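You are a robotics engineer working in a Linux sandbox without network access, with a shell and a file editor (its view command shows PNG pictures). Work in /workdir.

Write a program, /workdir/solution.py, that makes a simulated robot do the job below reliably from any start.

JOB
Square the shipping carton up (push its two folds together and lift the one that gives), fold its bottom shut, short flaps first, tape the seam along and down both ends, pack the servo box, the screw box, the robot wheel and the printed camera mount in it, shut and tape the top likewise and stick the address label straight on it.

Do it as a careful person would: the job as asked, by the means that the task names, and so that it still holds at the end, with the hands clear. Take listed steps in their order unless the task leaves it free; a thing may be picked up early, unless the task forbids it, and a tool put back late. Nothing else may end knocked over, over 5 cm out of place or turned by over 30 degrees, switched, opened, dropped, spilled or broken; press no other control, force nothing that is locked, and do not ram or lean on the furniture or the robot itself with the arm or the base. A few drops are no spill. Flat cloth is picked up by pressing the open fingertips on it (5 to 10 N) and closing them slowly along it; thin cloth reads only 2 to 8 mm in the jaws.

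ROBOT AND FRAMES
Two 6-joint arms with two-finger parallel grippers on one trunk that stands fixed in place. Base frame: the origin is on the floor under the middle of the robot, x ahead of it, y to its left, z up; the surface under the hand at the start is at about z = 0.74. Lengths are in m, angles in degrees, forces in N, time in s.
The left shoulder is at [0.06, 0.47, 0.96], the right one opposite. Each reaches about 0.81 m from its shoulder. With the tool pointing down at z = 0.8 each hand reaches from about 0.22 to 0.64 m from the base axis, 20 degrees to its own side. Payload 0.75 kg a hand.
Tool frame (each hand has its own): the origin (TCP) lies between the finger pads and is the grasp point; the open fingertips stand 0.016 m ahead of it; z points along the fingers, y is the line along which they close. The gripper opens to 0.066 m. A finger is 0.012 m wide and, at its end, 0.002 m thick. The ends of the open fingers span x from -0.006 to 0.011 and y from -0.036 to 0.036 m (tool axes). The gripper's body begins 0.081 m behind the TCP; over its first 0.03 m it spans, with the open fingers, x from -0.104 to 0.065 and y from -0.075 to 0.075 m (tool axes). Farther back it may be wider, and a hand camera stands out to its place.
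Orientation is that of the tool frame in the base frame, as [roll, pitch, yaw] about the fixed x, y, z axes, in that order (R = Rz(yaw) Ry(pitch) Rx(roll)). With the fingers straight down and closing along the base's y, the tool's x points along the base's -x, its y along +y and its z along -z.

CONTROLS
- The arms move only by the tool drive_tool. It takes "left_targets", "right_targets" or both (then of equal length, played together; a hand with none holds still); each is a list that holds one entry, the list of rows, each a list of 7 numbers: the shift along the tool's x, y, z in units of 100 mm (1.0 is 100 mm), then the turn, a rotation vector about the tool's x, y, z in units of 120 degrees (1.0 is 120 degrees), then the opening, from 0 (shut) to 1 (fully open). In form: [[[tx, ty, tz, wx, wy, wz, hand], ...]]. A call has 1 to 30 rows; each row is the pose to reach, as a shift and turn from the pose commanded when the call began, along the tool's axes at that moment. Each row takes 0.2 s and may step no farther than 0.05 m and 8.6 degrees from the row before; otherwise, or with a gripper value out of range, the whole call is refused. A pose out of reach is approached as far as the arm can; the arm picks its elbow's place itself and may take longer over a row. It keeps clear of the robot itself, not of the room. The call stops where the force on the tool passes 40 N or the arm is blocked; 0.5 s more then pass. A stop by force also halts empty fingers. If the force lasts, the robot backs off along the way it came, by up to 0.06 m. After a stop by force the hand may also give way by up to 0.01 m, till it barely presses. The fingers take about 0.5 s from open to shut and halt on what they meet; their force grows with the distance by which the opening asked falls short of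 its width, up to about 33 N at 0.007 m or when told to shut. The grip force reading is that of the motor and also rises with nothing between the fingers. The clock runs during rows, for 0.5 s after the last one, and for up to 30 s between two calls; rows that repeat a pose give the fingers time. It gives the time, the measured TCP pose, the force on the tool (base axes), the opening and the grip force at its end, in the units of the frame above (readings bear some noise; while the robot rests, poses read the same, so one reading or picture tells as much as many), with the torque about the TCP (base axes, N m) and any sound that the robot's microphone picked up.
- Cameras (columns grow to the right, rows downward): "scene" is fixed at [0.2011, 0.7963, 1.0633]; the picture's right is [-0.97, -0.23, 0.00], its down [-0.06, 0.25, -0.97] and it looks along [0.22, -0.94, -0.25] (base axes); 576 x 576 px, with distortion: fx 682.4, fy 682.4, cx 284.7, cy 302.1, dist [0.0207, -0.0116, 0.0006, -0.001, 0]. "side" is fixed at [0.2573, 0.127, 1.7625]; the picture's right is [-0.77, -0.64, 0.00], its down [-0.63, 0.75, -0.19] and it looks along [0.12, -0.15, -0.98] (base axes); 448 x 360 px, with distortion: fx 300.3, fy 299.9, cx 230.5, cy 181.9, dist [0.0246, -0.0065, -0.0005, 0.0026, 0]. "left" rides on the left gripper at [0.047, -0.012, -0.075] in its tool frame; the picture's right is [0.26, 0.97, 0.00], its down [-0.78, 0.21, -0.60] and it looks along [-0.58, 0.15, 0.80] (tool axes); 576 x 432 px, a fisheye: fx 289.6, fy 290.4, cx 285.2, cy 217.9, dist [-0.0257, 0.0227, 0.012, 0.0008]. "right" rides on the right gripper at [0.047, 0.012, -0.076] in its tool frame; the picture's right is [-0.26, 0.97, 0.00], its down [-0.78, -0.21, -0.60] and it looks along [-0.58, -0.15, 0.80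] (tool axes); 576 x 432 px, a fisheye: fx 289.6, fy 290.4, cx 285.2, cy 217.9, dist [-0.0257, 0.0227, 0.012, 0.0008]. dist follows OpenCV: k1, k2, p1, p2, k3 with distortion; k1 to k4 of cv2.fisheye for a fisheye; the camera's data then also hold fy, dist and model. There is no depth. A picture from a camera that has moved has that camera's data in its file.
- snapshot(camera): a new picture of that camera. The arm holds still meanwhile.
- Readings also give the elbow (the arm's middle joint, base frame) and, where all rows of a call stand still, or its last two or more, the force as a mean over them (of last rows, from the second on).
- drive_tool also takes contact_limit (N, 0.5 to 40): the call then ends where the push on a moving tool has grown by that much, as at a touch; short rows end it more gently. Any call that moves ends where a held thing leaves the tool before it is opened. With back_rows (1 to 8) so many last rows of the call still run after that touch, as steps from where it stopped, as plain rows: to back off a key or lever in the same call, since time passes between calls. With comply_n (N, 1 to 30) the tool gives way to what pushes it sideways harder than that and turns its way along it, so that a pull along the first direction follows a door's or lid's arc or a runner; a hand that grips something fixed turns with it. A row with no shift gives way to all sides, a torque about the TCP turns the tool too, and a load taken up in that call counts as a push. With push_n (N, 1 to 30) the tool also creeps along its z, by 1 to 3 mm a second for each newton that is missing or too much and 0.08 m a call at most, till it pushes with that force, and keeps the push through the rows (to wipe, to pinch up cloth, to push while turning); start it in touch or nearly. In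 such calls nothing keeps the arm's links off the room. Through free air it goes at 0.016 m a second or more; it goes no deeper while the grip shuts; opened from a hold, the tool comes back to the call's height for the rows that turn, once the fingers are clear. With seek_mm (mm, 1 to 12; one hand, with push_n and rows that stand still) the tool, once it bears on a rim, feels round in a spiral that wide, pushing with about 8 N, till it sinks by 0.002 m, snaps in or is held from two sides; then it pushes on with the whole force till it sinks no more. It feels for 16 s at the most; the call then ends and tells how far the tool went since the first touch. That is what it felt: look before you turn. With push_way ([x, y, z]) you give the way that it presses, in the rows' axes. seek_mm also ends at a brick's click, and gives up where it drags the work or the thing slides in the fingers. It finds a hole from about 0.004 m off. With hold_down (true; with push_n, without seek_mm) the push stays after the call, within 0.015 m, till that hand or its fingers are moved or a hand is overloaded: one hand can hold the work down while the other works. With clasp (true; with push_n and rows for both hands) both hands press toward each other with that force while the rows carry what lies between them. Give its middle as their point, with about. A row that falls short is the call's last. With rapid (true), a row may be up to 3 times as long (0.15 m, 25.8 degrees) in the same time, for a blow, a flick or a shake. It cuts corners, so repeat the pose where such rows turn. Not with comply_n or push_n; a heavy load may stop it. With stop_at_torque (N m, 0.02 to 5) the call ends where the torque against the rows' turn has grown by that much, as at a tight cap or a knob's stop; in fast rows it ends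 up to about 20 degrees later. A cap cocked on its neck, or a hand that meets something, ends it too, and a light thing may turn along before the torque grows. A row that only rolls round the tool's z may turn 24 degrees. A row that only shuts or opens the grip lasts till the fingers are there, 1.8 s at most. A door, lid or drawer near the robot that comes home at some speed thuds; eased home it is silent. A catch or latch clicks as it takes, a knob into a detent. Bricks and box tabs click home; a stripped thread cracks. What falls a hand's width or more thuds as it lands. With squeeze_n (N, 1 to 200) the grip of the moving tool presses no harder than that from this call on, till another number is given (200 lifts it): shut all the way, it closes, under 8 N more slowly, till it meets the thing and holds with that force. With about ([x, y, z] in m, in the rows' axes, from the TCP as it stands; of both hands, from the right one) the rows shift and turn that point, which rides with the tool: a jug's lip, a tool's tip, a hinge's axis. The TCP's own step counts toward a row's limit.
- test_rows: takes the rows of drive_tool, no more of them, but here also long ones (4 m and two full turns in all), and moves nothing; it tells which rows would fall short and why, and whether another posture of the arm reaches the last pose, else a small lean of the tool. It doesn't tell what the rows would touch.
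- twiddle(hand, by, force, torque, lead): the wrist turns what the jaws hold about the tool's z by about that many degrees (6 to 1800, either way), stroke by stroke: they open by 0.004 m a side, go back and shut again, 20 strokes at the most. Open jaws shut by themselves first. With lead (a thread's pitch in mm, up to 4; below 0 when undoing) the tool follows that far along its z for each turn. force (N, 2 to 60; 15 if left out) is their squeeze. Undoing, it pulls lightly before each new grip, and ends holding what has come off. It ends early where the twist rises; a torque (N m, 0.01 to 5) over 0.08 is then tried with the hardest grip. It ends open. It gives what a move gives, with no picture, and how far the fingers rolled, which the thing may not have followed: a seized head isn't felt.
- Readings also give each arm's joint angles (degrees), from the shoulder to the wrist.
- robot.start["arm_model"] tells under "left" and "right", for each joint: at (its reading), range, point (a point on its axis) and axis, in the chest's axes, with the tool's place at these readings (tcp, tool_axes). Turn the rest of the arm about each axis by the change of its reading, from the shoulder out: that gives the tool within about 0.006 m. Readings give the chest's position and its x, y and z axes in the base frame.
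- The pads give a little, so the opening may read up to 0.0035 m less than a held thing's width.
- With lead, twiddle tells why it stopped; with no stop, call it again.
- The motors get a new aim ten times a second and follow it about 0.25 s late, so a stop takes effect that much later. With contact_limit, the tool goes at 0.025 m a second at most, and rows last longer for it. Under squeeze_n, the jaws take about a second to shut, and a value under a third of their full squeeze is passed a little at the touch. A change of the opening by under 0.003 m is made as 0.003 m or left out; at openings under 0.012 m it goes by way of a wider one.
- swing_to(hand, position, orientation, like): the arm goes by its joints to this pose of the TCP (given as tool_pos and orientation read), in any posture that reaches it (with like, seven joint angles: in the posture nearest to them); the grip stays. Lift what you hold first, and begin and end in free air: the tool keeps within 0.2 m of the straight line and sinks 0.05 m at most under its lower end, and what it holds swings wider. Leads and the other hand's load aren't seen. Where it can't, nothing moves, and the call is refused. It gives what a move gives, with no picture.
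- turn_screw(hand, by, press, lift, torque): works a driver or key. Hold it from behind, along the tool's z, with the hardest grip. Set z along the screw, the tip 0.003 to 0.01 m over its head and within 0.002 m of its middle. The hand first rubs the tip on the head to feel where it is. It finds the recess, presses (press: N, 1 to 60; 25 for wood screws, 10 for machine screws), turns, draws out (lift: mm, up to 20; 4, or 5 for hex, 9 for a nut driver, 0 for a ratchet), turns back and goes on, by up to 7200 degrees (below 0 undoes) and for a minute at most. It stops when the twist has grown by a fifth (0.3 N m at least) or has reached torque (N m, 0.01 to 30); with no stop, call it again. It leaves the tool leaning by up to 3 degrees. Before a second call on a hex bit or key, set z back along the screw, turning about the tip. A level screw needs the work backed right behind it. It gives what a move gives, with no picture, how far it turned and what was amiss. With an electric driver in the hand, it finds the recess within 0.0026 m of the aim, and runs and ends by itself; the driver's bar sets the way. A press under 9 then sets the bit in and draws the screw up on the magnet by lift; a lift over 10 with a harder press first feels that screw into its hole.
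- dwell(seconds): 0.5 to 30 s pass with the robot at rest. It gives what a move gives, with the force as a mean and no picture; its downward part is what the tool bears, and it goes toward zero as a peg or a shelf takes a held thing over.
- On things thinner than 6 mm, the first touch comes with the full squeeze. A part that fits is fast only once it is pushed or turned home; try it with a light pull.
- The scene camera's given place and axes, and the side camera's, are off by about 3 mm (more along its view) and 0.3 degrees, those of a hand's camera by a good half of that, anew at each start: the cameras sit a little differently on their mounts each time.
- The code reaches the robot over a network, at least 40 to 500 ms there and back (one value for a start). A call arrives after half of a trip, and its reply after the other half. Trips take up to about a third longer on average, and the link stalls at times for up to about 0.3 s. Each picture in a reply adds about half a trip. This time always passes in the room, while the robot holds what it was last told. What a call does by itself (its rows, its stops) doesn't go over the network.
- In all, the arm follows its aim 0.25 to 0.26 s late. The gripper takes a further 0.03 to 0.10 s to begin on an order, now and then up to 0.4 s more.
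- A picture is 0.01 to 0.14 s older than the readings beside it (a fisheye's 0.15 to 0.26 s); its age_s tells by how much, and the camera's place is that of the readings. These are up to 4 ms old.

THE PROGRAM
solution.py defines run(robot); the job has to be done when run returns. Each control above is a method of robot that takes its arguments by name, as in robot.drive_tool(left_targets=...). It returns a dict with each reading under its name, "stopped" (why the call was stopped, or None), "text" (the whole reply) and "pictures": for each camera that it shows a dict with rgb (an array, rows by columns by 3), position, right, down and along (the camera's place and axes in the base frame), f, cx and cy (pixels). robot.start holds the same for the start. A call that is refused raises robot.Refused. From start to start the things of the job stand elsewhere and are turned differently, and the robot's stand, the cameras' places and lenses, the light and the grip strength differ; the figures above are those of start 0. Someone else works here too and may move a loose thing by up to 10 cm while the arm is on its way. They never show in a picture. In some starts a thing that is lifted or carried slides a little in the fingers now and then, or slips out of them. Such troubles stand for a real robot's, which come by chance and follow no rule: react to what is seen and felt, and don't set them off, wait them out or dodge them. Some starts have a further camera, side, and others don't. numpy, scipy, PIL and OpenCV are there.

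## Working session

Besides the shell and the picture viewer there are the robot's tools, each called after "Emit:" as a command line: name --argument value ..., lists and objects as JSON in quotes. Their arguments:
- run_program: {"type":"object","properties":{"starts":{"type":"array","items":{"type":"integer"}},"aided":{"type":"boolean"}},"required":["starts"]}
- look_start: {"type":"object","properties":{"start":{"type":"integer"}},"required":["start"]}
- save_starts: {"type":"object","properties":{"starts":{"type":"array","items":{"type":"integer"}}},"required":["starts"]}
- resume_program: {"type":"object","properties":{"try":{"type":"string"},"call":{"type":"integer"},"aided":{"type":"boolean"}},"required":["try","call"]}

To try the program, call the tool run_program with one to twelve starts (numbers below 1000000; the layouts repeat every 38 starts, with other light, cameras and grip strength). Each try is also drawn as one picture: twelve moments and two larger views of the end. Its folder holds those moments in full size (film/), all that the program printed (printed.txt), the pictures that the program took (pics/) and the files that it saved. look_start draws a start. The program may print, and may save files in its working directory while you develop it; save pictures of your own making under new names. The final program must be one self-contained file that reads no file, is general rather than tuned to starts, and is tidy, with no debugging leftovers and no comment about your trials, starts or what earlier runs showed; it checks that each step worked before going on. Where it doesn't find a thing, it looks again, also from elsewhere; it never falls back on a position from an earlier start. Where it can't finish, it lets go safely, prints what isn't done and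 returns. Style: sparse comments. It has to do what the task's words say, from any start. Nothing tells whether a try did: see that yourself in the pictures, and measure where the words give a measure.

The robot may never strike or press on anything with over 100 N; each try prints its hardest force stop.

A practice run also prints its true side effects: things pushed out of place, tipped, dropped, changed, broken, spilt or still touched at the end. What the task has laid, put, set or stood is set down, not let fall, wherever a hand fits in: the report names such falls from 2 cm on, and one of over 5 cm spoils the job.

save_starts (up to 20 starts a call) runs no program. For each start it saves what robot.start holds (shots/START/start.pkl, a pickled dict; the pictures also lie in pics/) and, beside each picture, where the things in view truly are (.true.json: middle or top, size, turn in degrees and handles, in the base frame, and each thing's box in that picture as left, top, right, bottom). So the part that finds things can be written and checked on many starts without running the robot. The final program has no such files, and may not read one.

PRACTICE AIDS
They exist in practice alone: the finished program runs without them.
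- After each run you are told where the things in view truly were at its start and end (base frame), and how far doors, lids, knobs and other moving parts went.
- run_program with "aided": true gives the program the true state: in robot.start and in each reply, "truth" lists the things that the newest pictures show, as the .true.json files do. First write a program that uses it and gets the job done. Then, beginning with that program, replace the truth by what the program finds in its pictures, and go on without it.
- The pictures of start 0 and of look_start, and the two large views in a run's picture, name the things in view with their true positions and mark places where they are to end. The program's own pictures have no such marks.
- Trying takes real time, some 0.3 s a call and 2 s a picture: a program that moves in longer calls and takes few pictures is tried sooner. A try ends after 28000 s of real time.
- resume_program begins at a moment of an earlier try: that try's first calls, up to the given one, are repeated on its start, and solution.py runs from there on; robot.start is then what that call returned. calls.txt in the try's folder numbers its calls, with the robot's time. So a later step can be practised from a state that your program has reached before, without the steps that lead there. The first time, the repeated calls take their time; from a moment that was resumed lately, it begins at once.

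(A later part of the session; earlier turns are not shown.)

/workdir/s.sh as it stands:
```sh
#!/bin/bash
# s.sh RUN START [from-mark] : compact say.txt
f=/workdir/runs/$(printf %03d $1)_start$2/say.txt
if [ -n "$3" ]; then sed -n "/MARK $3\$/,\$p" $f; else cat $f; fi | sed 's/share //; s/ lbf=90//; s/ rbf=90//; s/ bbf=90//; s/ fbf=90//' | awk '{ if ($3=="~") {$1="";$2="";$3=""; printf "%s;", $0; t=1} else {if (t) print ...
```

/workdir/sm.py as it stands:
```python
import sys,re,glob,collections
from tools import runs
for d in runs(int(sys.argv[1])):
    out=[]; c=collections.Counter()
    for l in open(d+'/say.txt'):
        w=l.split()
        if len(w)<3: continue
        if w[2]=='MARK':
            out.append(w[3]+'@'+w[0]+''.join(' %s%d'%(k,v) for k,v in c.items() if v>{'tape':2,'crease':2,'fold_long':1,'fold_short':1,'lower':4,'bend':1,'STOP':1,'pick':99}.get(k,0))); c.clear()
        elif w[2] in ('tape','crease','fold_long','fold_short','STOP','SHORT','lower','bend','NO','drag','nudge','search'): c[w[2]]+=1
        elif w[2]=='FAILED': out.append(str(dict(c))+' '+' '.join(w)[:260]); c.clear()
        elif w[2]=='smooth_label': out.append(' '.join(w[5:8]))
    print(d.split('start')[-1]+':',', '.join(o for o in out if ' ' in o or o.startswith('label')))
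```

Emit:
run_program --starts '[38,40,56,75,45,41,46,60,54,68]' --aided true

```text
start 38: the program ran to its end; ended at 676 s after 458 calls; force stops 0; side effects: order servo is still touched; picture: runs/071_start38/film.png
truly, at the start (base frame, m): shipping carton middle [0.427, -0.12, 0.742], turned -117.0 degrees; servo box middle [0.292, 0.128, 0.754], turned -13.0 degrees; shipping carton inside top [0.387, -0.1, 0.818], turned -117.0 degrees; screw box middle [0.409, 0.29, 0.756], turned 156.0 degrees; robot wheel middle [0.391, 0.151, 0.751], turned 16.0 degrees; printed camera mount middle [0.401, 0.064, 0.757], turned 89.0 degrees; address label middle [0.565, 0.12, 0.815], turned -64.0 degrees; shipping carton back bottom flap middle [0.28, -0.214, 0.751], turned to 0.0 degrees (shut 90.0, open 0.0); shipping carton front bottom flap middle [0.347, -0.08, 0.742], turned to 0.0 degrees (shut 90.0, open 0.0); shipping carton left bottom flap middle [0.364, -0.055, 0.748], turned to 0.0 degrees (shut 90.0, open 0.0); shipping carton back wall middle [0.359, -0.254, 0.751], turned to 178.0 degrees (shut 90.0, open 0.0); shipping carton right bottom flap middle [0.27, -0.242, 0.744], turned to -0.0 degrees (shut 90.0, open 0.0); shipping carton left wall middle [0.44, -0.093, 0.748], turned to 2.0 degrees (shut 90.0, open 0.0); shipping carton back top flap middle [0.439, -0.294, 0.751], turned to 0.0 degrees (shut 90.0, open 0.0); shipping carton left top flap middle [0.516, -0.131, 0.748], turned to 0.0 degrees (shut 90.0, open 0.0); shipping carton front top flap middle [0.506, -0.16, 0.742], turned to 0.0 degrees (shut 90.0, open 0.0)
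truly, at the end (base frame, m): shipping carton middle [0.313, -0.155, 0.792], turned 102.0 degrees; servo box middle [0.415, -0.102, 0.955], turned 102.0 degrees; shipping carton inside top [0.388, -0.139, 0.748], turned 102.0 degrees; screw box middle [0.409, 0.29, 0.756], turned 156.0 degrees; robot wheel middle [0.319, 0.221, 0.751], turned -29.0 degrees; printed camera mount middle [0.499, 0.242, 0.757], turned 2.0 degrees; address label middle [0.565, 0.12, 0.815], turned -64.0 degrees; shipping carton back top flap middle [0.484, -0.113, 0.874], turned to -35.7 degrees (shut 90.0, open 0.0); shipping carton right top flap middle [0.366, -0.032, 0.877], turned to 0.5 degrees (shut 90.0, open 0.0); shipping carton front top flap middle [0.293, -0.159, 0.875], turned to -32.4 degrees (shut 90.0, open 0.0); shipping carton left top flap middle [0.41, -0.241, 0.877], turned to 0.0 degrees (shut 90.0, open 0.0); shipping carton back wall middle [0.462, -0.117, 0.792], turned to 92.5 degrees (shut 90.0, open 0.0); shipping carton right wall middle [0.366, -0.032, 0.792], turned to 87.5 degrees (shut 90.0, open 0.0); shipping carton left wall middle [0.41, -0.241, 0.792], turned to 87.5 degrees (shut 90.0, open 0.0); shipping carton back bottom flap middle [0.425, -0.125, 0.742], turned to 90.2 degrees (shut 90.0, open 0.0); shipping carton right bottom flap middle [0.375, -0.069, 0.746], turned to 89.9 degrees (shut 90.0, open 0.0)
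truly, parts that move: shipping carton back bottom flap turns from 90 (shut) to 0 (open) degrees: 0 at the start, -10.3 to 90.3 on the way, 90.2 at the end; shipping carton front bottom flap turns from 90 (shut) to 0 (open) degrees: 0 at the start, 0 to 90.3 on the way, 90.1 at the end; shipping carton left bottom flap turns from 90 (shut) to 0 (open) degrees: 0 at the start, 0 to 148.3 on the way, 89.9 at the end; shipping carton back wall turns from 90 (shut) to 0 (open) degrees: 178 at the start, 45 to 178 on the way, 92.5 at the end; shipping carton right bottom flap turns from 90 (shut) to 0 (open) degrees: -0 at the start, -0 to 159.2 on the way, 89.9 at the end; shipping carton left wall turns from 90 (shut) to 0 (open) degrees: 2 at the start, 2 to 135 on the way, 87.5 at the end; shipping carton back top flap turns from 90 (shut) to 0 (open) degrees: 0 at the start, -64 to 3.1 on the way, -35.7 at the end; shipping carton left top flap turns from 90 (shut) to 0 (open) degrees: 0 at the start, 0 to 0 on the way, 0 at the end
FAILED ZeroDivisionError('division by zero')

start 40: the program ran to its end; ended at 859 s after 480 calls; force stops 0; side effects: order servo is still touched; picture: runs/071_start40/film.png
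truly, at the start (base frame, m): shipping carton middle [0.465, -0.221, 0.742], turned -112.0 degrees; servo box middle [0.324, 0.038, 0.754], turned -155.0 degrees; shipping carton inside top [0.424, -0.205, 0.818], turned -112.0 degrees; screw box middle [0.334, 0.222, 0.756], turned 131.0 degrees; robot wheel middle [0.425, 0.042, 0.751], turned 156.0 degrees; printed camera mount middle [0.422, 0.129, 0.757], turned 142.0 degrees; address label middle [0.527, 0.044, 0.815], turned -96.0 degrees; shipping carton back bottom flap middle [0.327, -0.327, 0.751], turned to 0.0 degrees (shut 90.0, open 0.0); label feeder middle [0.553, 0.041, 0.777], turned -96.0 degrees; shipping carton front bottom flap middle [0.383, -0.188, 0.742], turned to 0.0 degrees (shut 90.0, open 0.0); shipping carton left bottom flap middle [0.398, -0.162, 0.748], turned to 0.0 degrees (shut 90.0, open 0.0); shipping carton back wall middle [0.409, -0.36, 0.751], turned to 178.0 degrees (shut 90.0, open 0.0); shipping carton left wall middle [0.477, -0.193, 0.748], turned to 2.0 degrees (shut 90.0, open 0.0); shipping carton back top flap middle [0.491, -0.394, 0.751], turned to 0.0 degrees (shut 90.0, open 0.0); shipping carton left top flap middle [0.555, -0.225, 0.748], turned to 0.0 degrees (shut 90.0, open 0.0); shipping carton front top flap middle [0.548, -0.255, 0.742], turned to 0.0 degrees (shut 90.0, open 0.0)
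truly, at the end (base frame, m): shipping carton middle [0.335, -0.159, 0.792], turned 102.0 degrees; servo box middle [0.436, -0.107, 0.951], turned 102.0 degrees; shipping carton inside top [0.41, -0.143, 0.748], turned 102.0 degrees; screw box middle [0.334, 0.222, 0.756], turned 131.0 degrees; robot wheel middle [0.493, 0.2, 0.751], turned 154.0 degrees; printed camera mount middle [0.422, 0.129, 0.757], turned 142.0 degrees; address label middle [0.527, 0.044, 0.815], turned -96.0 degrees; shipping carton back top flap middle [0.501, -0.117, 0.877], turned to -28.1 degrees (shut 90.0, open 0.0); shipping carton right top flap middle [0.386, -0.036, 0.877], turned to 0.0 degrees (shut 90.0, open 0.0); shipping carton front top flap middle [0.314, -0.164, 0.875], turned to -33.9 degrees (shut 90.0, open 0.0); shipping carton left top flap middle [0.432, -0.244, 0.877], turned to 0.4 degrees (shut 90.0, open 0.0); shipping carton back wall middle [0.484, -0.12, 0.792], turned to 92.4 degrees (shut 90.0, open 0.0); shipping carton right wall middle [0.386, -0.036, 0.792], turned to 87.6 degrees (shut 90.0, open 0.0); shipping carton left wall middle [0.432, -0.244, 0.792], turned to 87.6 degrees (shut 90.0, open 0.0); shipping carton back bottom flap middle [0.446, -0.129, 0.742], turned to 90.2 degrees (shut 90.0, open 0.0); shipping carton right bottom flap middle [0.396, -0.073, 0.746], turned to 89.9 degrees (shut 90.0, open 0.0)
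truly, parts that move: shipping carton back bottom flap turns from 90 (shut) to 0 (open) degrees: 0 at the start, -7.8 to 90.4 on the way, 90.2 at the end; shipping carton front bottom flap turns from 90 (shut) to 0 (open) degrees: 0 at the start, 0 to 90.4 on the way, 90.2 at the end; shipping carton left bottom flap turns from 90 (shut) to 0 (open) degrees: 0 at the start, 0 to 154.6 on the way, 89.9 at the end; shipping carton back wall turns from 90 (shut) to 0 (open) degrees: 178 at the start, 45 to 178 on the way, 92.4 at the end; shipping carton left wall turns from 90 (shut) to 0 (open) degrees: 2 at the start, 2 to 135 on the way, 87.6 at the end; shipping carton back top flap turns from 90 (shut) to 0 (open) degrees: 0 at the start, -61.6 to 8.1 on the way, -28.1 at the end; shipping carton left top flap turns from 90 (shut) to 0 (open) degrees: 0 at the start, 0 to 0.4 on the way, 0.4 at the end; shipping carton front top flap turns from 90 (shut) to 0 (open) degrees: 0 at the start, -67.4 to 2.3 on the way, -33.9 at the end
FAILED ZeroDivisionError('division by zero')

start 56: the program ran to its end; ended at 665 s after 405 calls; force stops 1, the hardest at 41 N; side effects: none; picture: runs/071_start56/film.png
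truly, at the start (base frame, m): shipping carton middle [0.443, -0.197, 0.742], turned -106.0 degrees; servo box middle [0.29, -0.017, 0.754], turned -115.0 degrees; shipping carton inside top [0.4, -0.185, 0.818], turned -106.0 degrees; screw box middle [0.319, 0.239, 0.756], turned -59.0 degrees; robot wheel middle [0.446, 0.189, 0.751], turned 167.0 degrees; printed camera mount middle [0.279, 0.163, 0.757], turned -17.0 degrees; address label middle [0.445, 0.044, 0.815], turned -94.0 degrees; label feeder middle [0.471, 0.042, 0.777], turned -94.0 degrees; shipping carton back bottom flap middle [0.317, -0.317, 0.751], turned to 0.0 degrees (shut 90.0, open 0.0); shipping carton front bottom flap middle [0.357, -0.173, 0.742], turned to 0.0 degrees (shut 90.0, open 0.0); shipping carton left bottom flap middle [0.369, -0.145, 0.748], turned to 0.0 degrees (shut 90.0, open 0.0); shipping carton back wall middle [0.402, -0.341, 0.751], turned to 178.0 degrees (shut 90.0, open 0.0); shipping carton right bottom flap middle [0.312, -0.347, 0.744], turned to -0.0 degrees (shut 90.0, open 0.0); shipping carton left wall middle [0.451, -0.168, 0.748], turned to 2.0 degrees (shut 90.0, open 0.0); shipping carton right wall middle [0.394, -0.37, 0.744], turned to 2.0 degrees (shut 90.0, open 0.0); shipping carton back top flap middle [0.488, -0.365, 0.751], turned to 0.0 degrees (shut 90.0, open 0.0)
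truly, at the end (base frame, m): shipping carton middle [0.549, -0.131, 0.866], turned 94.0 degrees; servo box middle [0.346, 0.085, 0.754], turned -179.0 degrees; shipping carton inside top [0.472, -0.137, 0.911], turned 94.0 degrees; screw box middle [0.319, 0.239, 0.756], turned -59.0 degrees; robot wheel middle [0.446, 0.189, 0.751], turned 167.0 degrees; printed camera mount middle [0.279, 0.163, 0.757], turned -17.0 degrees; address label middle [0.445, 0.044, 0.815], turned -94.0 degrees; shipping carton left bottom flap middle [0.478, -0.202, 0.911], turned to 93.1 degrees (shut 90.0, open 0.0); shipping carton left wall middle [0.479, -0.24, 0.866], turned to 87.7 degrees (shut 90.0, open 0.0); shipping carton back bottom flap middle [0.433, -0.134, 0.917], turned to 90.3 degrees (shut 90.0, open 0.0); shipping carton back wall middle [0.395, -0.136, 0.866], turned to 92.3 degrees (shut 90.0, open 0.0); shipping carton front bottom flap middle [0.511, -0.134, 0.917], turned to 90.3 degrees (shut 90.0, open 0.0); shipping carton left top flap middle [0.479, -0.241, 0.781], turned to -1.5 degrees (shut 90.0, open 0.0); shipping carton right bottom flap middle [0.466, -0.065, 0.913], turned to 90.1 degrees (shut 90.0, open 0.0); shipping carton back top flap middle [0.395, -0.136, 0.778], turned to -0.5 degrees (shut 90.0, open 0.0); red tape gun middle [0.378, -0.594, 0.769], turned 21.0 degrees
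truly, parts that move: shipping carton back bottom flap turns from 90 (shut) to 0 (open) degrees: 0 at the start, -10.9 to 90.3 on the way, 90.3 at the end; shipping carton front bottom flap turns from 90 (shut) to 0 (open) degrees: 0 at the start, 0 to 90.4 on the way, 90.3 at the end; shipping carton left bottom flap turns from 90 (shut) to 0 (open) degrees: 0 at the start, 0 to 158.1 on the way, 93.1 at the end; shipping carton back wall turns from 90 (shut) to 0 (open) degrees: 178 at the start, 45 to 178 on the way, 92.3 at the end; shipping carton right bottom flap turns from 90 (shut) to 0 (open) degrees: -0 at the start, -0 to 159.1 on the way, 90.1 at the end; shipping carton left wall turns from 90 (shut) to 0 (open) degrees: 2 at the start, 2 to 135 on the way, 87.7 at the end; shipping carton right wall turns from 90 (shut) to 0 (open) degrees: 2 at the start, 2 to 135 on the way, 87.7 at the end; shipping carton back top flap turns from 90 (shut) to 0 (open) degrees: 0 at the start, -5.7 to 7.2 on the way, -0.5 at the end
FAILED Failed('the right hand cannot reach [ 0.56 -0.13  0.97]')

start 75: the program ran to its end; ended at 174 s after 114 calls; force stops 0; side effects: none; picture: runs/071_start75/film.png
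truly, at the start (base frame, m): shipping carton middle [0.357, -0.115, 0.742], turned -5.0 degrees; servo box middle [0.377, 0.258, 0.754], turned -72.0 degrees; shipping carton inside top [0.354, -0.159, 0.818], turned -5.0 degrees; screw box middle [0.447, 0.077, 0.756], turned -142.0 degrees; robot wheel middle [0.323, 0.144, 0.751], turned 136.0 degrees; printed camera mount middle [0.493, 0.268, 0.757], turned -96.0 degrees; address label middle [0.552, 0.118, 0.815], turned -73.0 degrees; shipping carton left bottom flap middle [0.32, -0.197, 0.748], turned to 0.0 degrees (shut 90.0, open 0.0); shipping carton left wall middle [0.327, -0.112, 0.748], turned to 2.0 degrees (shut 90.0, open 0.0); label feeder middle [0.577, 0.126, 0.777], turned -73.0 degrees; shipping carton front bottom flap middle [0.35, -0.203, 0.742], turned to 0.0 degrees (shut 90.0, open 0.0); shipping carton left top flap middle [0.334, -0.028, 0.748], turned to 0.0 degrees (shut 90.0, open 0.0); shipping carton front top flap middle [0.364, -0.026, 0.742], turned to 0.0 degrees (shut 90.0, open 0.0); shipping carton back bottom flap middle [0.5, -0.215, 0.751], turned to 0.0 degrees (shut 90.0, open 0.0); shipping carton back wall middle [0.507, -0.127, 0.751], turned to 178.0 degrees (shut 90.0, open 0.0); shipping carton back top flap middle [0.514, -0.038, 0.751], turned to 0.0 degrees (shut 90.0, open 0.0)
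truly, at the end (base frame, m): shipping carton middle [0.408, 0.007, 0.778], turned -71.0 degrees; servo box middle [0.391, 0.325, 0.754], turned -180.0 degrees; shipping carton inside top [0.346, -0.014, 0.837], turned -71.0 degrees; screw box middle [0.437, 0.203, 0.756], turned -179.0 degrees; robot wheel middle [0.276, 0.324, 0.751], turned 136.0 degrees; printed camera mount middle [0.493, 0.268, 0.757], turned -96.0 degrees; address label middle [0.552, 0.118, 0.815], turned -73.0 degrees; shipping carton back wall middle [0.372, -0.03, 0.923], turned to 99.0 degrees (shut 90.0, open 0.0); shipping carton back top flap middle [0.452, -0.002, 0.949], turned to 0.0 degrees (shut 90.0, open 0.0); shipping carton left wall middle [0.356, 0.09, 0.851], turned to 81.0 degrees (shut 90.0, open 0.0); shipping carton back bottom flap middle [0.292, -0.057, 0.895], turned to 0.5 degrees (shut 90.0, open 0.0); shipping carton left top flap middle [0.432, 0.116, 0.876], turned to 0.0 degrees (shut 90.0, open 0.0); shipping carton right bottom flap middle [0.347, -0.138, 0.824], turned to -0.1 degrees (shut 90.0, open 0.0); shipping carton right wall middle [0.424, -0.112, 0.85], turned to 81.0 degrees (shut 90.0, open 0.0); shipping carton left bottom flap middle [0.279, 0.064, 0.825], turned to 0.0 degrees (shut 90.0, open 0.0); shipping carton right top flap middle [0.501, -0.087, 0.875], turned to -0.0 degrees (shut 90.0, open 0.0)
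truly, parts that move: shipping carton left bottom flap turns from 90 (shut) to 0 (open) degrees: 0 at the start, 0 to 0 on the way, 0 at the end; shipping carton left wall turns from 90 (shut) to 0 (open) degrees: 2 at the start, 2 to 135 on the way, 81 at the end; shipping carton front bottom flap turns from 90 (shut) to 0 (open) degrees: 0 at the start, 0 to 1.6 on the way, 1.6 at the end; shipping carton left top flap turns from 90 (shut) to 0 (open) degrees: 0 at the start, 0 to 0 on the way, 0 at the end; shipping carton front top flap turns from 90 (shut) to 0 (open) degrees: 0 at the start, 0 to 3.7 on the way, 2.3 at the end; shipping carton back bottom flap turns from 90 (shut) to 0 (open) degrees: 0 at the start, 0 to 0.5 on the way, 0.5 at the end; shipping carton back wall turns from 90 (shut) to 0 (open) degrees: 178 at the start, 45 to 178 on the way, 99 at the end; shipping carton back top flap turns from 90 (shut) to 0 (open) degrees: 0 at the start, 0 to 0 on the way, 0 at the end
FAILED Failed('the flat carton is not to be seen')

start 45: the program ran to its end; ended at 854 s after 512 calls; force stops 1, the hardest at 51 N; side effects: order servo is still touched; order servo does not stay where it was left; picture: runs/071_start45/film.png
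truly, at the start (base frame, m): shipping carton middle [0.399, -0.148, 0.742], turned -68.0 degrees; servo box middle [0.302, 0.04, 0.754], turned 161.0 degrees; shipping carton inside top [0.357, -0.164, 0.818], turned -68.0 degrees; screw box middle [0.402, 0.144, 0.756], turned -20.0 degrees; robot wheel middle [0.409, 0.03, 0.751], turned 21.0 degrees; printed camera mount middle [0.565, 0.007, 0.757], turned -36.0 degrees; address label middle [0.559, 0.131, 0.815], turned -65.0 degrees; shipping carton back wall middle [0.454, -0.287, 0.751], turned to 178.0 degrees (shut 90.0, open 0.0); shipping carton back bottom flap middle [0.372, -0.32, 0.751], turned to 0.0 degrees (shut 90.0, open 0.0); shipping carton right bottom flap middle [0.387, -0.346, 0.744], turned to -0.0 degrees (shut 90.0, open 0.0); shipping carton back top flap middle [0.537, -0.254, 0.751], turned to 0.0 degrees (shut 90.0, open 0.0); shipping carton right top flap middle [0.544, -0.283, 0.744], turned to -0.0 degrees (shut 90.0, open 0.0); red tape gun middle [0.417, -0.477, 0.769], turned 11.0 degrees; shipping carton left wall middle [0.387, -0.12, 0.748], turned to 2.0 degrees (shut 90.0, open 0.0); shipping carton left top flap middle [0.466, -0.088, 0.748], turned to 0.0 degrees (shut 90.0, open 0.0); leaflet middle [0.725, -0.276, 0.873], turned -80.0 degrees
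truly, at the end (base frame, m): shipping carton middle [0.326, -0.16, 0.792], turned 107.0 degrees; servo box middle [0.424, -0.099, 0.955], turned -73.0 degrees; shipping carton inside top [0.4, -0.138, 0.748], turned 107.0 degrees; screw box middle [0.415, 0.199, 0.756], turned -180.0 degrees; robot wheel middle [0.455, 0.123, 0.751], turned -23.0 degrees; printed camera mount middle [0.275, 0.284, 0.757], turned -179.0 degrees; address label middle [0.559, 0.131, 0.815], turned -65.0 degrees; shipping carton right top flap middle [0.37, -0.039, 0.877], turned to 1.5 degrees (shut 90.0, open 0.0); shipping carton back top flap middle [0.497, -0.114, 0.873], turned to -38.0 degrees (shut 90.0, open 0.0); shipping carton front top flap middle [0.305, -0.166, 0.875], turned to -34.5 degrees (shut 90.0, open 0.0); shipping carton left top flap middle [0.431, -0.242, 0.877], turned to 1.4 degrees (shut 90.0, open 0.0); shipping carton back wall middle [0.475, -0.121, 0.792], turned to 87.8 degrees (shut 90.0, open 0.0); shipping carton right wall middle [0.37, -0.038, 0.792], turned to 92.2 degrees (shut 90.0, open 0.0); shipping carton left wall middle [0.431, -0.243, 0.792], turned to 92.2 degrees (shut 90.0, open 0.0); shipping carton right bottom flap middle [0.379, -0.075, 0.746], turned to 89.9 degrees (shut 90.0, open 0.0); shipping carton back bottom flap middle [0.438, -0.132, 0.742], turned to 90.2 degrees (shut 90.0, open 0.0)
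truly, parts that move: shipping carton back wall turns from 90 (shut) to 0 (open) degrees: 178 at the start, 45 to 178 on the way, 87.8 at the end; shipping carton back bottom flap turns from 90 (shut) to 0 (open) degrees: 0 at the start, -8.6 to 90.3 on the way, 90.2 at the end; shipping carton right bottom flap turns from 90 (shut) to 0 (open) degrees: -0 at the start, -0 to 156.1 on the way, 89.9 at the end; shipping carton back top flap turns from 90 (shut) to 0 (open) degrees: 0 at the start, -67.4 to 5.6 on the way, -38 at the end; shipping carton right top flap turns from 90 (shut) to 0 (open) degrees: -0 at the start, -0.7 to 1.5 on the way, 1.5 at the end; shipping carton left wall turns from 90 (shut) to 0 (open) degrees: 2 at the start, 2 to 135 on the way, 92.2 at the end; shipping carton left top flap turns from 90 (shut) to 0 (open) degrees: 0 at the start, 0 to 1.5 on the way, 1.4 at the end; shipping carton left bottom flap turns from 90 (shut) to 0 (open) degrees: 0 at the start, 0 to 151.7 on the way, 89.9 at the end
FAILED ZeroDivisionError('division by zero')

start 41: the program ran to its end; ended at 634 s after 430 calls; force stops 3, the hardest at 83 N; side effects: order servo is still touched; picture: runs/071_start41/film.png
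truly, at the start (base frame, m): shipping carton middle [0.457, -0.099, 0.742], turned -109.0 degrees; servo box middle [0.302, 0.055, 0.754], turned -160.0 degrees; shipping carton inside top [0.415, -0.084, 0.818], turned -109.0 degrees; screw box middle [0.322, 0.291, 0.756], turned -98.0 degrees; robot wheel middle [0.372, 0.178, 0.751], turned -68.0 degrees; printed camera mount middle [0.438, 0.083, 0.757], turned 93.0 degrees; address label middle [0.497, 0.291, 0.815], turned -86.0 degrees; label feeder middle [0.522, 0.292, 0.777], turned -86.0 degrees; shipping carton front bottom flap middle [0.373, -0.069, 0.742], turned to 0.0 degrees (shut 90.0, open 0.0); shipping carton left bottom flap middle [0.387, -0.042, 0.748], turned to 0.0 degrees (shut 90.0, open 0.0); shipping carton back bottom flap middle [0.324, -0.211, 0.751], turned to 0.0 degrees (shut 90.0, open 0.0); shipping carton right bottom flap middle [0.318, -0.24, 0.744], turned to -0.0 degrees (shut 90.0, open 0.0); shipping carton left wall middle [0.467, -0.07, 0.748], turned to 2.0 degrees (shut 90.0, open 0.0); shipping carton back wall middle [0.408, -0.24, 0.751], turned to 178.0 degrees (shut 90.0, open 0.0); shipping carton right wall middle [0.398, -0.269, 0.744], turned to 2.0 degrees (shut 90.0, open 0.0); shipping carton left top flap middle [0.547, -0.098, 0.748], turned to 0.0 degrees (shut 90.0, open 0.0)
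truly, at the end (base frame, m): shipping carton middle [0.314, -0.147, 0.792], turned 102.0 degrees; servo box middle [0.418, -0.097, 0.958], turned -79.0 degrees; shipping carton inside top [0.389, -0.132, 0.748], turned 102.0 degrees; screw box middle [0.322, 0.291, 0.756], turned -98.0 degrees; robot wheel middle [0.372, 0.178, 0.751], turned -68.0 degrees; printed camera mount middle [0.399, 0.278, 0.757], turned 90.0 degrees; address label middle [0.497, 0.291, 0.815], turned -86.0 degrees; shipping carton back top flap middle [0.482, -0.119, 0.877], turned to -27.1 degrees (shut 90.0, open 0.0); shipping carton right top flap middle [0.368, -0.03, 0.877], turned to -0.0 degrees (shut 90.0, open 0.0); shipping carton front top flap middle [0.293, -0.151, 0.875], turned to -32.4 degrees (shut 90.0, open 0.0); shipping carton left top flap middle [0.411, -0.239, 0.877], turned to 1.1 degrees (shut 90.0, open 0.0); shipping carton back wall middle [0.465, -0.122, 0.792], turned to 87.7 degrees (shut 90.0, open 0.0); shipping carton right wall middle [0.368, -0.03, 0.792], turned to 92.3 degrees (shut 90.0, open 0.0); shipping carton left wall middle [0.411, -0.239, 0.792], turned to 92.3 degrees (shut 90.0, open 0.0); shipping carton back bottom flap middle [0.428, -0.13, 0.742], turned to 90.2 degrees (shut 90.0, open 0.0); shipping carton right bottom flap middle [0.374, -0.068, 0.746], turned to 90.0 degrees (shut 90.0, open 0.0)
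truly, parts that move: shipping carton front bottom flap turns from 90 (shut) to 0 (open) degrees: 0 at the start, 0 to 90.4 on the way, 90.3 at the end; shipping carton left bottom flap turns from 90 (shut) to 0 (open) degrees: 0 at the start, 0 to 153.1 on the way, 90 at the end; shipping carton back bottom flap turns from 90 (shut) to 0 (open) degrees: 0 at the start, -7.8 to 90.4 on the way, 90.2 at the end; shipping carton right bottom flap turns from 90 (shut) to 0 (open) degrees: -0 at the start, -0 to 153.6 on the way, 90 at the end; shipping carton left wall turns from 90 (shut) to 0 (open) degrees: 2 at the start, 2 to 135 on the way, 92.3 at the end; shipping carton back wall turns from 90 (shut) to 0 (open) degrees: 178 at the start, 45 to 178 on the way, 87.7 at the end; shipping carton right wall turns from 90 (shut) to 0 (open) degrees: 2 at the start, 2 to 135 on the way, 92.3 at the end; shipping carton left top flap turns from 90 (shut) to 0 (open) degrees: 0 at the start, 0 to 1.2 on the way, 1.1 at the end
FAILED ZeroDivisionError('division by zero')

start 46: the program ran to its end; ended at 134 s after 109 calls; force stops 2, the hardest at 40 N; side effects: none; picture: runs/071_start46/film.png
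truly, at the start (base frame, m): shipping carton middle [0.522, -0.251, 0.742], turned -123.0 degrees; servo box middle [0.332, -0.117, 0.754], turned -140.0 degrees; shipping carton inside top [0.484, -0.227, 0.818], turned -123.0 degrees; screw box middle [0.42, 0.072, 0.756], turned -179.0 degrees; robot wheel middle [0.438, -0.035, 0.751], turned -170.0 degrees; printed camera mount middle [0.47, 0.164, 0.757], turned -177.0 degrees; address label middle [0.593, 0.025, 0.815], turned -85.0 degrees; shipping carton back wall middle [0.441, -0.377, 0.751], turned to 178.0 degrees (shut 90.0, open 0.0); shipping carton back bottom flap middle [0.366, -0.329, 0.751], turned to 0.0 degrees (shut 90.0, open 0.0); shipping carton right bottom flap middle [0.353, -0.357, 0.744], turned to -0.0 degrees (shut 90.0, open 0.0); shipping carton back top flap middle [0.516, -0.425, 0.751], turned to 0.0 degrees (shut 90.0, open 0.0); shipping carton front bottom flap middle [0.447, -0.203, 0.742], turned to 0.0 degrees (shut 90.0, open 0.0); shipping carton left wall middle [0.538, -0.225, 0.748], turned to 2.0 degrees (shut 90.0, open 0.0); shipping carton left bottom flap middle [0.467, -0.18, 0.748], turned to 0.0 degrees (shut 90.0, open 0.0); shipping carton front top flap middle [0.597, -0.299, 0.742], turned to 0.0 degrees (shut 90.0, open 0.0); shipping carton left top flap middle [0.61, -0.271, 0.748], turned to 0.0 degrees (shut 90.0, open 0.0)
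truly, at the end (base frame, m): shipping carton middle [0.522, -0.251, 0.742], turned -123.0 degrees; servo box middle [0.331, 0.04, 0.754], turned -124.0 degrees; shipping carton inside top [0.484, -0.227, 0.818], turned -123.0 degrees; screw box middle [0.367, 0.183, 0.756], turned -179.0 degrees; robot wheel middle [0.468, 0.086, 0.751], turned -171.0 degrees; printed camera mount middle [0.47, 0.164, 0.757], turned -177.0 degrees; address label middle [0.593, 0.025, 0.815], turned -85.0 degrees; label feeder middle [0.619, 0.027, 0.777], turned -85.0 degrees; shipping carton left bottom flap middle [0.467, -0.18, 0.748], turned to 0.0 degrees (shut 90.0, open 0.0); shipping carton front bottom flap middle [0.447, -0.203, 0.742], turned to 0.0 degrees (shut 90.0, open 0.0); shipping carton left wall middle [0.538, -0.225, 0.748], turned to 2.0 degrees (shut 90.0, open 0.0); shipping carton back bottom flap middle [0.366, -0.329, 0.751], turned to 0.0 degrees (shut 90.0, open 0.0); shipping carton right bottom flap middle [0.353, -0.357, 0.744], turned to -0.0 degrees (shut 90.0, open 0.0); shipping carton back wall middle [0.441, -0.377, 0.751], turned to 178.0 degrees (shut 90.0, open 0.0); shipping carton left top flap middle [0.61, -0.271, 0.748], turned to 0.0 degrees (shut 90.0, open 0.0); shipping carton front top flap middle [0.597, -0.299, 0.742], turned to 0.0 degrees (shut 90.0, open 0.0)
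truly, parts that move: shipping carton back wall turns from 90 (shut) to 0 (open) degrees: 178 at the start, 178 to 178 on the way, 178 at the end; shipping carton back bottom flap turns from 90 (shut) to 0 (open) degrees: 0 at the start, 0 to 0 on the way, 0 at the end; shipping carton right bottom flap turns from 90 (shut) to 0 (open) degrees: -0 at the start, -0 to -0 on the way, -0 at the end; shipping carton back top flap turns from 90 (shut) to 0 (open) degrees: 0 at the start, 0 to 0 on the way, 0 at the end; shipping carton front bottom flap turns from 90 (shut) to 0 (open) degrees: 0 at the start, 0 to 0 on the way, 0 at the end; shipping carton left wall turns from 90 (shut) to 0 (open) degrees: 2 at the start, 2 to 2 on the way, 2 at the end; shipping carton left bottom flap turns from 90 (shut) to 0 (open) degrees: 0 at the start, 0 to 0 on the way, 0 at the end; shipping carton front top flap turns from 90 (shut) to 0 (open) degrees: 0 at the start, 0 to 0 on the way, 0 at the end
FAILED Refused('row 1 steps farther than a row can; nothing moved')

start 60: the program ran to its end; ended at 724 s after 451 calls; force stops 0; side effects: order servo is still touched; order servo does not stay where it was left; picture: runs/071_start60/film.png
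truly, at the start (base frame, m): shipping carton middle [0.465, -0.175, 0.742], turned -90.0 degrees; servo box middle [0.326, -0.018, 0.754], turned -132.0 degrees; shipping carton inside top [0.42, -0.175, 0.818], turned -90.0 degrees; screw box middle [0.32, 0.12, 0.756], turned 117.0 degrees; robot wheel middle [0.448, 0.2, 0.751], turned 171.0 degrees; printed camera mount middle [0.507, 0.007, 0.757], turned -125.0 degrees; address label middle [0.59, 0.05, 0.815], turned -90.0 degrees; shipping carton left bottom flap middle [0.38, -0.145, 0.748], turned to 0.0 degrees (shut 90.0, open 0.0); shipping carton front bottom flap middle [0.376, -0.175, 0.742], turned to 0.0 degrees (shut 90.0, open 0.0); shipping carton left wall middle [0.465, -0.145, 0.748], turned to 2.0 degrees (shut 90.0, open 0.0); shipping carton back bottom flap middle [0.376, -0.325, 0.751], turned to 0.0 degrees (shut 90.0, open 0.0); shipping carton back wall middle [0.465, -0.325, 0.751], turned to 178.0 degrees (shut 90.0, open 0.0); shipping carton left top flap middle [0.55, -0.145, 0.748], turned to 0.0 degrees (shut 90.0, open 0.0); shipping carton right bottom flap middle [0.38, -0.355, 0.744], turned to -0.0 degrees (shut 90.0, open 0.0); shipping carton front top flap middle [0.554, -0.175, 0.742], turned to 0.0 degrees (shut 90.0, open 0.0); shipping carton back top flap middle [0.554, -0.325, 0.751], turned to 0.0 degrees (shut 90.0, open 0.0)
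truly, at the end (base frame, m): shipping carton middle [0.337, -0.164, 0.792], turned 102.0 degrees; servo box middle [0.44, -0.108, 0.957], turned 103.0 degrees; shipping carton inside top [0.412, -0.148, 0.748], turned 102.0 degrees; screw box middle [0.32, 0.12, 0.756], turned 117.0 degrees; robot wheel middle [0.448, 0.2, 0.751], turned 171.0 degrees; printed camera mount middle [0.471, 0.122, 0.757], turned 180.0 degrees; address label middle [0.59, 0.05, 0.815], turned -90.0 degrees; shipping carton back top flap middle [0.502, -0.122, 0.878], turned to -25.2 degrees (shut 90.0, open 0.0); shipping carton right top flap middle [0.389, -0.041, 0.877], turned to 0.8 degrees (shut 90.0, open 0.0); shipping carton front top flap middle [0.317, -0.168, 0.876], turned to -31.3 degrees (shut 90.0, open 0.0); shipping carton left top flap middle [0.434, -0.249, 0.877], turned to 0.1 degrees (shut 90.0, open 0.0); shipping carton back wall middle [0.486, -0.125, 0.792], turned to 92.5 degrees (shut 90.0, open 0.0); shipping carton right wall middle [0.389, -0.04, 0.792], turned to 87.5 degrees (shut 90.0, open 0.0); shipping carton left wall middle [0.434, -0.249, 0.792], turned to 87.5 degrees (shut 90.0, open 0.0); shipping carton back bottom flap middle [0.448, -0.133, 0.742], turned to 90.2 degrees (shut 90.0, open 0.0); shipping carton right bottom flap middle [0.398, -0.077, 0.746], turned to 89.9 degrees (shut 90.0, open 0.0)
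truly, parts that move: shipping carton left bottom flap turns from 90 (shut) to 0 (open) degrees: 0 at the start, 0 to 151 on the way, 89.9 at the end; shipping carton front bottom flap turns from 90 (shut) to 0 (open) degrees: 0 at the start, 0 to 90.3 on the way, 90.2 at the end; shipping carton left wall turns from 90 (shut) to 0 (open) degrees: 2 at the start, 2 to 135 on the way, 87.5 at the end; shipping carton back bottom flap turns from 90 (shut) to 0 (open) degrees: 0 at the start, -10.5 to 90.3 on the way, 90.2 at the end; shipping carton back wall turns from 90 (shut) to 0 (open) degrees: 178 at the start, 45 to 178 on the way, 92.5 at the end; shipping carton left top flap turns from 90 (shut) to 0 (open) degrees: 0 at the start, 0 to 0.1 on the way, 0.1 at the end; shipping carton right bottom flap turns from 90 (shut) to 0 (open) degrees: -0 at the start, -0 to 152.5 on the way, 89.9 at the end; shipping carton front top flap turns from 90 (shut) to 0 (open) degrees: 0 at the start, -63.1 to 1.6 on the way, -31.3 at the end
FAILED ZeroDivisionError('division by zero')

start 54: the program ran to its end; ended at 803 s after 512 calls; force stops 0; side effects: order servo is still touched; picture: runs/071_start54/film.png
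truly, at the start (base frame, m): shipping carton middle [0.388, -0.167, 0.742], turned -108.0 degrees; servo box middle [0.355, 0.042, 0.754], turned -29.0 degrees; shipping carton inside top [0.345, -0.153, 0.818], turned -108.0 degrees; screw box middle [0.281, 0.281, 0.756], turned -75.0 degrees; robot wheel middle [0.524, -0.03, 0.751], turned 78.0 degrees; printed camera mount middle [0.391, 0.209, 0.757], turned -171.0 degrees; address label middle [0.564, 0.115, 0.815], turned -79.0 degrees; shipping carton back wall middle [0.342, -0.31, 0.751], turned to 178.0 degrees (shut 90.0, open 0.0); shipping carton left wall middle [0.397, -0.138, 0.748], turned to 2.0 degrees (shut 90.0, open 0.0); shipping carton back bottom flap middle [0.258, -0.283, 0.751], turned to 0.0 degrees (shut 90.0, open 0.0); shipping carton left bottom flap middle [0.316, -0.112, 0.748], turned to 0.0 degrees (shut 90.0, open 0.0); shipping carton front bottom flap middle [0.303, -0.14, 0.742], turned to 0.0 degrees (shut 90.0, open 0.0); shipping carton back top flap middle [0.427, -0.337, 0.751], turned to 0.0 degrees (shut 90.0, open 0.0); shipping carton right wall middle [0.333, -0.339, 0.744], turned to 2.0 degrees (shut 90.0, open 0.0); shipping carton left top flap middle [0.478, -0.164, 0.748], turned to 0.0 degrees (shut 90.0, open 0.0); shipping carton front top flap middle [0.472, -0.194, 0.742], turned to 0.0 degrees (shut 90.0, open 0.0)
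truly, at the end (base frame, m): shipping carton middle [0.312, -0.173, 0.792], turned 108.0 degrees; servo box middle [0.409, -0.105, 0.949], turned -72.0 degrees; shipping carton inside top [0.385, -0.149, 0.748], turned 108.0 degrees; screw box middle [0.281, 0.281, 0.756], turned -75.0 degrees; robot wheel middle [0.496, 0.236, 0.751], turned 34.0 degrees; printed camera mount middle [0.391, 0.209, 0.757], turned -171.0 degrees; address label middle [0.564, 0.115, 0.815], turned -79.0 degrees; shipping carton back top flap middle [0.478, -0.112, 0.873], turned to -37.2 degrees (shut 90.0, open 0.0); shipping carton right top flap middle [0.35, -0.045, 0.877], turned to 1.0 degrees (shut 90.0, open 0.0); shipping carton front top flap middle [0.29, -0.18, 0.874], turned to -36.8 degrees (shut 90.0, open 0.0); shipping carton left top flap middle [0.417, -0.247, 0.877], turned to 0.6 degrees (shut 90.0, open 0.0); shipping carton back wall middle [0.456, -0.119, 0.792], turned to 92.5 degrees (shut 90.0, open 0.0); shipping carton right wall middle [0.35, -0.045, 0.792], turned to 87.5 degrees (shut 90.0, open 0.0); shipping carton left wall middle [0.417, -0.248, 0.792], turned to 87.5 degrees (shut 90.0, open 0.0); shipping carton back bottom flap middle [0.419, -0.131, 0.742], turned to 90.2 degrees (shut 90.0, open 0.0); shipping carton right bottom flap middle [0.364, -0.08, 0.746], turned to 89.9 degrees (shut 90.0, open 0.0)
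truly, parts that move: shipping carton back wall turns from 90 (shut) to 0 (open) degrees: 178 at the start, 45 to 178 on the way, 92.5 at the end; shipping carton left wall turns from 90 (shut) to 0 (open) degrees: 2 at the start, 2 to 135 on the way, 87.5 at the end; shipping carton back bottom flap turns from 90 (shut) to 0 (open) degrees: 0 at the start, -6.6 to 90.3 on the way, 90.2 at the end; shipping carton left bottom flap turns from 90 (shut) to 0 (open) degrees: 0 at the start, 0 to 151.7 on the way, 89.9 at the end; shipping carton front bottom flap turns from 90 (shut) to 0 (open) degrees: 0 at the start, 0 to 90.3 on the way, 90.1 at the end; shipping carton back top flap turns from 90 (shut) to 0 (open) degrees: 0 at the start, -66.3 to 7.1 on the way, -37.2 at the end; shipping carton right wall turns from 90 (shut) to 0 (open) degrees: 2 at the start, 2 to 135 on the way, 87.5 at the end; shipping carton left top flap turns from 90 (shut) to 0 (open) degrees: 0 at the start, 0 to 0.6 on the way, 0.6 at the end
FAILED ZeroDivisionError('division by zero')

start 68: the program ran to its end; ended at 774 s after 510 calls; force stops 0; side effects: order servo is still touched; picture: runs/071_start68/film.png
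truly, at the start (base frame, m): shipping carton middle [0.415, -0.225, 0.742], turned -90.0 degrees; servo box middle [0.298, 0.081, 0.754], turned -162.0 degrees; shipping carton inside top [0.37, -0.225, 0.818], turned -90.0 degrees; screw box middle [0.338, 0.175, 0.756], turned -160.0 degrees; robot wheel middle [0.478, 0.144, 0.751], turned -137.0 degrees; printed camera mount middle [0.402, 0.023, 0.757], turned -103.0 degrees; address label middle [0.54, 0.0, 0.815], turned -90.0 degrees; shipping carton left bottom flap middle [0.33, -0.195, 0.748], turned to 0.0 degrees (shut 90.0, open 0.0); shipping carton front bottom flap middle [0.326, -0.225, 0.742], turned to 0.0 degrees (shut 90.0, open 0.0); shipping carton left wall middle [0.415, -0.195, 0.748], turned to 2.0 degrees (shut 90.0, open 0.0); shipping carton back bottom flap middle [0.326, -0.375, 0.751], turned to 0.0 degrees (shut 90.0, open 0.0); shipping carton left top flap middle [0.5, -0.195, 0.748], turned to 0.0 degrees (shut 90.0, open 0.0); shipping carton back wall middle [0.415, -0.375, 0.751], turned to 178.0 degrees (shut 90.0, open 0.0); shipping carton front top flap middle [0.504, -0.225, 0.742], turned to 0.0 degrees (shut 90.0, open 0.0); shipping carton right bottom flap middle [0.33, -0.405, 0.744], turned to -0.0 degrees (shut 90.0, open 0.0); shipping carton right wall middle [0.415, -0.405, 0.744], turned to 2.0 degrees (shut 90.0, open 0.0)
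truly, at the end (base frame, m): shipping carton middle [0.301, -0.146, 0.792], turned 96.0 degrees; servo box middle [0.408, -0.103, 0.957], turned 95.0 degrees; shipping carton inside top [0.378, -0.139, 0.748], turned 96.0 degrees; screw box middle [0.338, 0.175, 0.756], turned -160.0 degrees; robot wheel middle [0.478, 0.144, 0.751], turned -137.0 degrees; printed camera mount middle [0.457, 0.062, 0.757], turned -151.0 degrees; address label middle [0.54, 0.0, 0.815], turned -90.0 degrees; shipping carton back top flap middle [0.472, -0.123, 0.877], turned to -28.4 degrees (shut 90.0, open 0.0); shipping carton right top flap middle [0.367, -0.03, 0.877], turned to 1.3 degrees (shut 90.0, open 0.0); shipping carton front top flap middle [0.281, -0.148, 0.875], turned to -33.1 degrees (shut 90.0, open 0.0); shipping carton left top flap middle [0.388, -0.242, 0.877], turned to 0.1 degrees (shut 90.0, open 0.0); shipping carton back wall middle [0.454, -0.125, 0.792], turned to 92.4 degrees (shut 90.0, open 0.0); shipping carton right wall middle [0.367, -0.029, 0.792], turned to 87.6 degrees (shut 90.0, open 0.0); shipping carton left wall middle [0.388, -0.242, 0.792], turned to 87.6 degrees (shut 90.0, open 0.0); shipping carton back bottom flap middle [0.416, -0.129, 0.742], turned to 90.2 degrees (shut 90.0, open 0.0); shipping carton right bottom flap middle [0.372, -0.067, 0.746], turned to 89.9 degrees (shut 90.0, open 0.0)
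truly, parts that move: shipping carton left bottom flap turns from 90 (shut) to 0 (open) degrees: 0 at the start, 0 to 153.9 on the way, 89.9 at the end; shipping carton front bottom flap turns from 90 (shut) to 0 (open) degrees: 0 at the start, 0 to 90.3 on the way, 90.2 at the end; shipping carton left wall turns from 90 (shut) to 0 (open) degrees: 2 at the start, 2 to 135 on the way, 87.6 at the end; shipping carton back bottom flap turns from 90 (shut) to 0 (open) degrees: 0 at the start, -9.4 to 90.3 on the way, 90.2 at the end; shipping carton left top flap turns from 90 (shut) to 0 (open) degrees: 0 at the start, 0 to 0.1 on the way, 0.1 at the end; shipping carton back wall turns from 90 (shut) to 0 (open) degrees: 178 at the start, 45 to 178 on the way, 92.4 at the end; shipping carton front top flap turns from 90 (shut) to 0 (open) degrees: 0 at the start, -62.5 to 2.4 on the way, -33.1 at the end; shipping carton right bottom flap turns from 90 (shut) to 0 (open) degrees: -0 at the start, -0 to 156 on the way, 89.9 at the end
FAILED ZeroDivisionError('division by zero')
```

```bash
cd /workdir; python3 sm.py 71 | cut -c1-420; W=170 ./s.sh 71 46 | tail -n +5 | cut -c1-150 | head -24
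```

```text
38: square@123 drag1, folded@293 STOP4 crease5, {} 676 #458 FAILED ZeroDivisionError('division by zero') File "solution.py", line 1815, in stow File "solution.py", line 2062, in _moved File "solution.py", line 396, in move File "solution.py", line 411, in play
40: square@198 drag2, folded@346 crease3, {'search': 2} 858 #480 FAILED ZeroDivisionError('division by zero') File "solution.py", line 1815, in stow File "solution.py", line 2062, in _moved File "solution.py", line 396, in move File "solution.py", line 411, in play
41: square@129 drag1, folded@269 crease4, sealed@500 STOP4, {} 634 #430 FAILED ZeroDivisionError('division by zero') File "solution.py", line 1815, in stow File "solution.py", line 2062, in _moved File "solution.py", line 396, in move File "solution.py", line 411, in play
45: square@231 drag1, {'STOP': 1, 'SHORT': 15} 801 #486 FAILED Failed('the servo box could not be packed'), {} 853 #512 FAILED ZeroDivisionError('division by zero') File "solution.py", line 1815, in stow File "solution.py", line 2062, in _moved File "solution.py", line 396, in move File "solution.py", line 411, in play
54: square@136 drag1, {'search': 3} 803 #512 FAILED ZeroDivisionError('division by zero') File "solution.py", line 1815, in stow File "solution.py", line 2062, in _moved File "solution.py", line 396, in move File "solution.py", line 411, in play
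56: square@186 drag4, folded@308 STOP5, {'STOP': 1} 656 #401 FAILED Failed('the right hand cannot reach [ 0.56 -0.13 0.97]') File "solution.py", line 1529, in spread File "solution.py", line 1510, in bend_long File "solution.py", line 483, in travel File "solution.py", line 479, in route, {} 662 #403 FAILED Failed('the right hand cannot reach [ 0.56 -0.13 0.97]') File "solution.py", line 1529, in spread File "solutio
60: square@199 drag1 STOP3 bend2, folded@339 crease3, {} 723 #451 FAILED ZeroDivisionError('division by zero') File "solution.py", line 1815, in stow File "solution.py", line 2062, in _moved File "solution.py", line 396, in move File "solution.py", line 411, in play
68: square@184 drag2, folded@323 STOP2 crease3, sealed@633 tape3, {} 774 #510 FAILED ZeroDivisionError('division by zero') File "solution.py", line 1815, in stow File "solution.py", line 2062, in _moved File "solution.py", line 396, in move File "solution.py", line 411, in play
75: {'drag': 1, 'bend': 1} 154 #98 FAILED Failed('the carton is not to be seen'), {} 164 #106 FAILED Failed('the flat carton is not to be seen'), {} 174 #114 FAILED Failed('the flat carton is not to be seen')
66 #42 shift l robot True (300, 66) 465,80,0 468,86,751
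77 #50 pick r servo True (0, 78) 329,-121,39 328,-116,794
85 #56 STOP stopped in row 4 (right hand): the force on the tool passed its limit at 40 N (the reading
85 #56 shift r servo True (0, 78) 325,40,60 334,38,754
86 #57 STOP stopped in row 4 (right hand): the force on the tool passed its limit at 40 N (the reading
91 #58 SHORT left hand out of reach, approached as far as the arm can: row 17 (row 17: the arm would meet the other arm; short by 0.005 m and 5.0 degr
92 #60 SHORT left hand out of reach, approached as far as the arm can: row 1 (row 1: the arm would meet the other arm; short by 0.013 m and 6.0 degree
94 #63 SHORT left hand out of reach, approached as far as the arm can: row 1 (row 1: the arm would meet the other arm; short by 0.011 m and 5.0 degree
94 #63 search
94 #63 pick l servo False (0, 90) 329,37,56 331,40,754
94 #63 shift l servo False (0, 90) 329,37,56 331,40,754
96 #65 SHORT left hand out of reach, approached as far as the arm can: row 1 (row 1: the arm would meet the other arm; short by 0.046 m and 7.0 degree
98 #67 SHORT left hand out of reach, approached as far as the arm can: row 1 (row 1: the arm would meet the other arm; short by 0.015 m and 6.0 degree
99 #70 SHORT left hand out of reach, approached as far as the arm can: row 1 (row 1: the arm would meet the other arm; short by 0.016 m and 8.0 degree
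99 #70 search
99 #70 pick l servo False (0, 90) 329,37,56 331,40,754
99 #70 shift l servo False (0, 90) 329,37,56 331,40,754
102 #72 SHORT left hand out of reach, approached as far as the arm can: row 1 (row 1: the arm would meet the other arm; short by 0.05 m and 7.0 degree
103 #74 SHORT left hand out of reach, approached as far as the arm can: row 1 (row 1: the arm would meet the other arm; short by 0.015 m and 7.0 degre
104 #77 SHORT left hand out of reach, approached as far as the arm can: row 1 (row 1: the arm would meet the other arm; short by 0.017 m and 8.0 degre
104 #77 search
104 #77 pick l servo False (0, 90) 330,37,56 331,40,754
104 #77 shift l servo False (0, 90) 330,37,56 331,40,754
107 #79 SHORT left hand out of reach, approached as far as the arm can: row 1 (row 1: the arm would meet the other arm; short by 0.049 m and 7.0 degre
```

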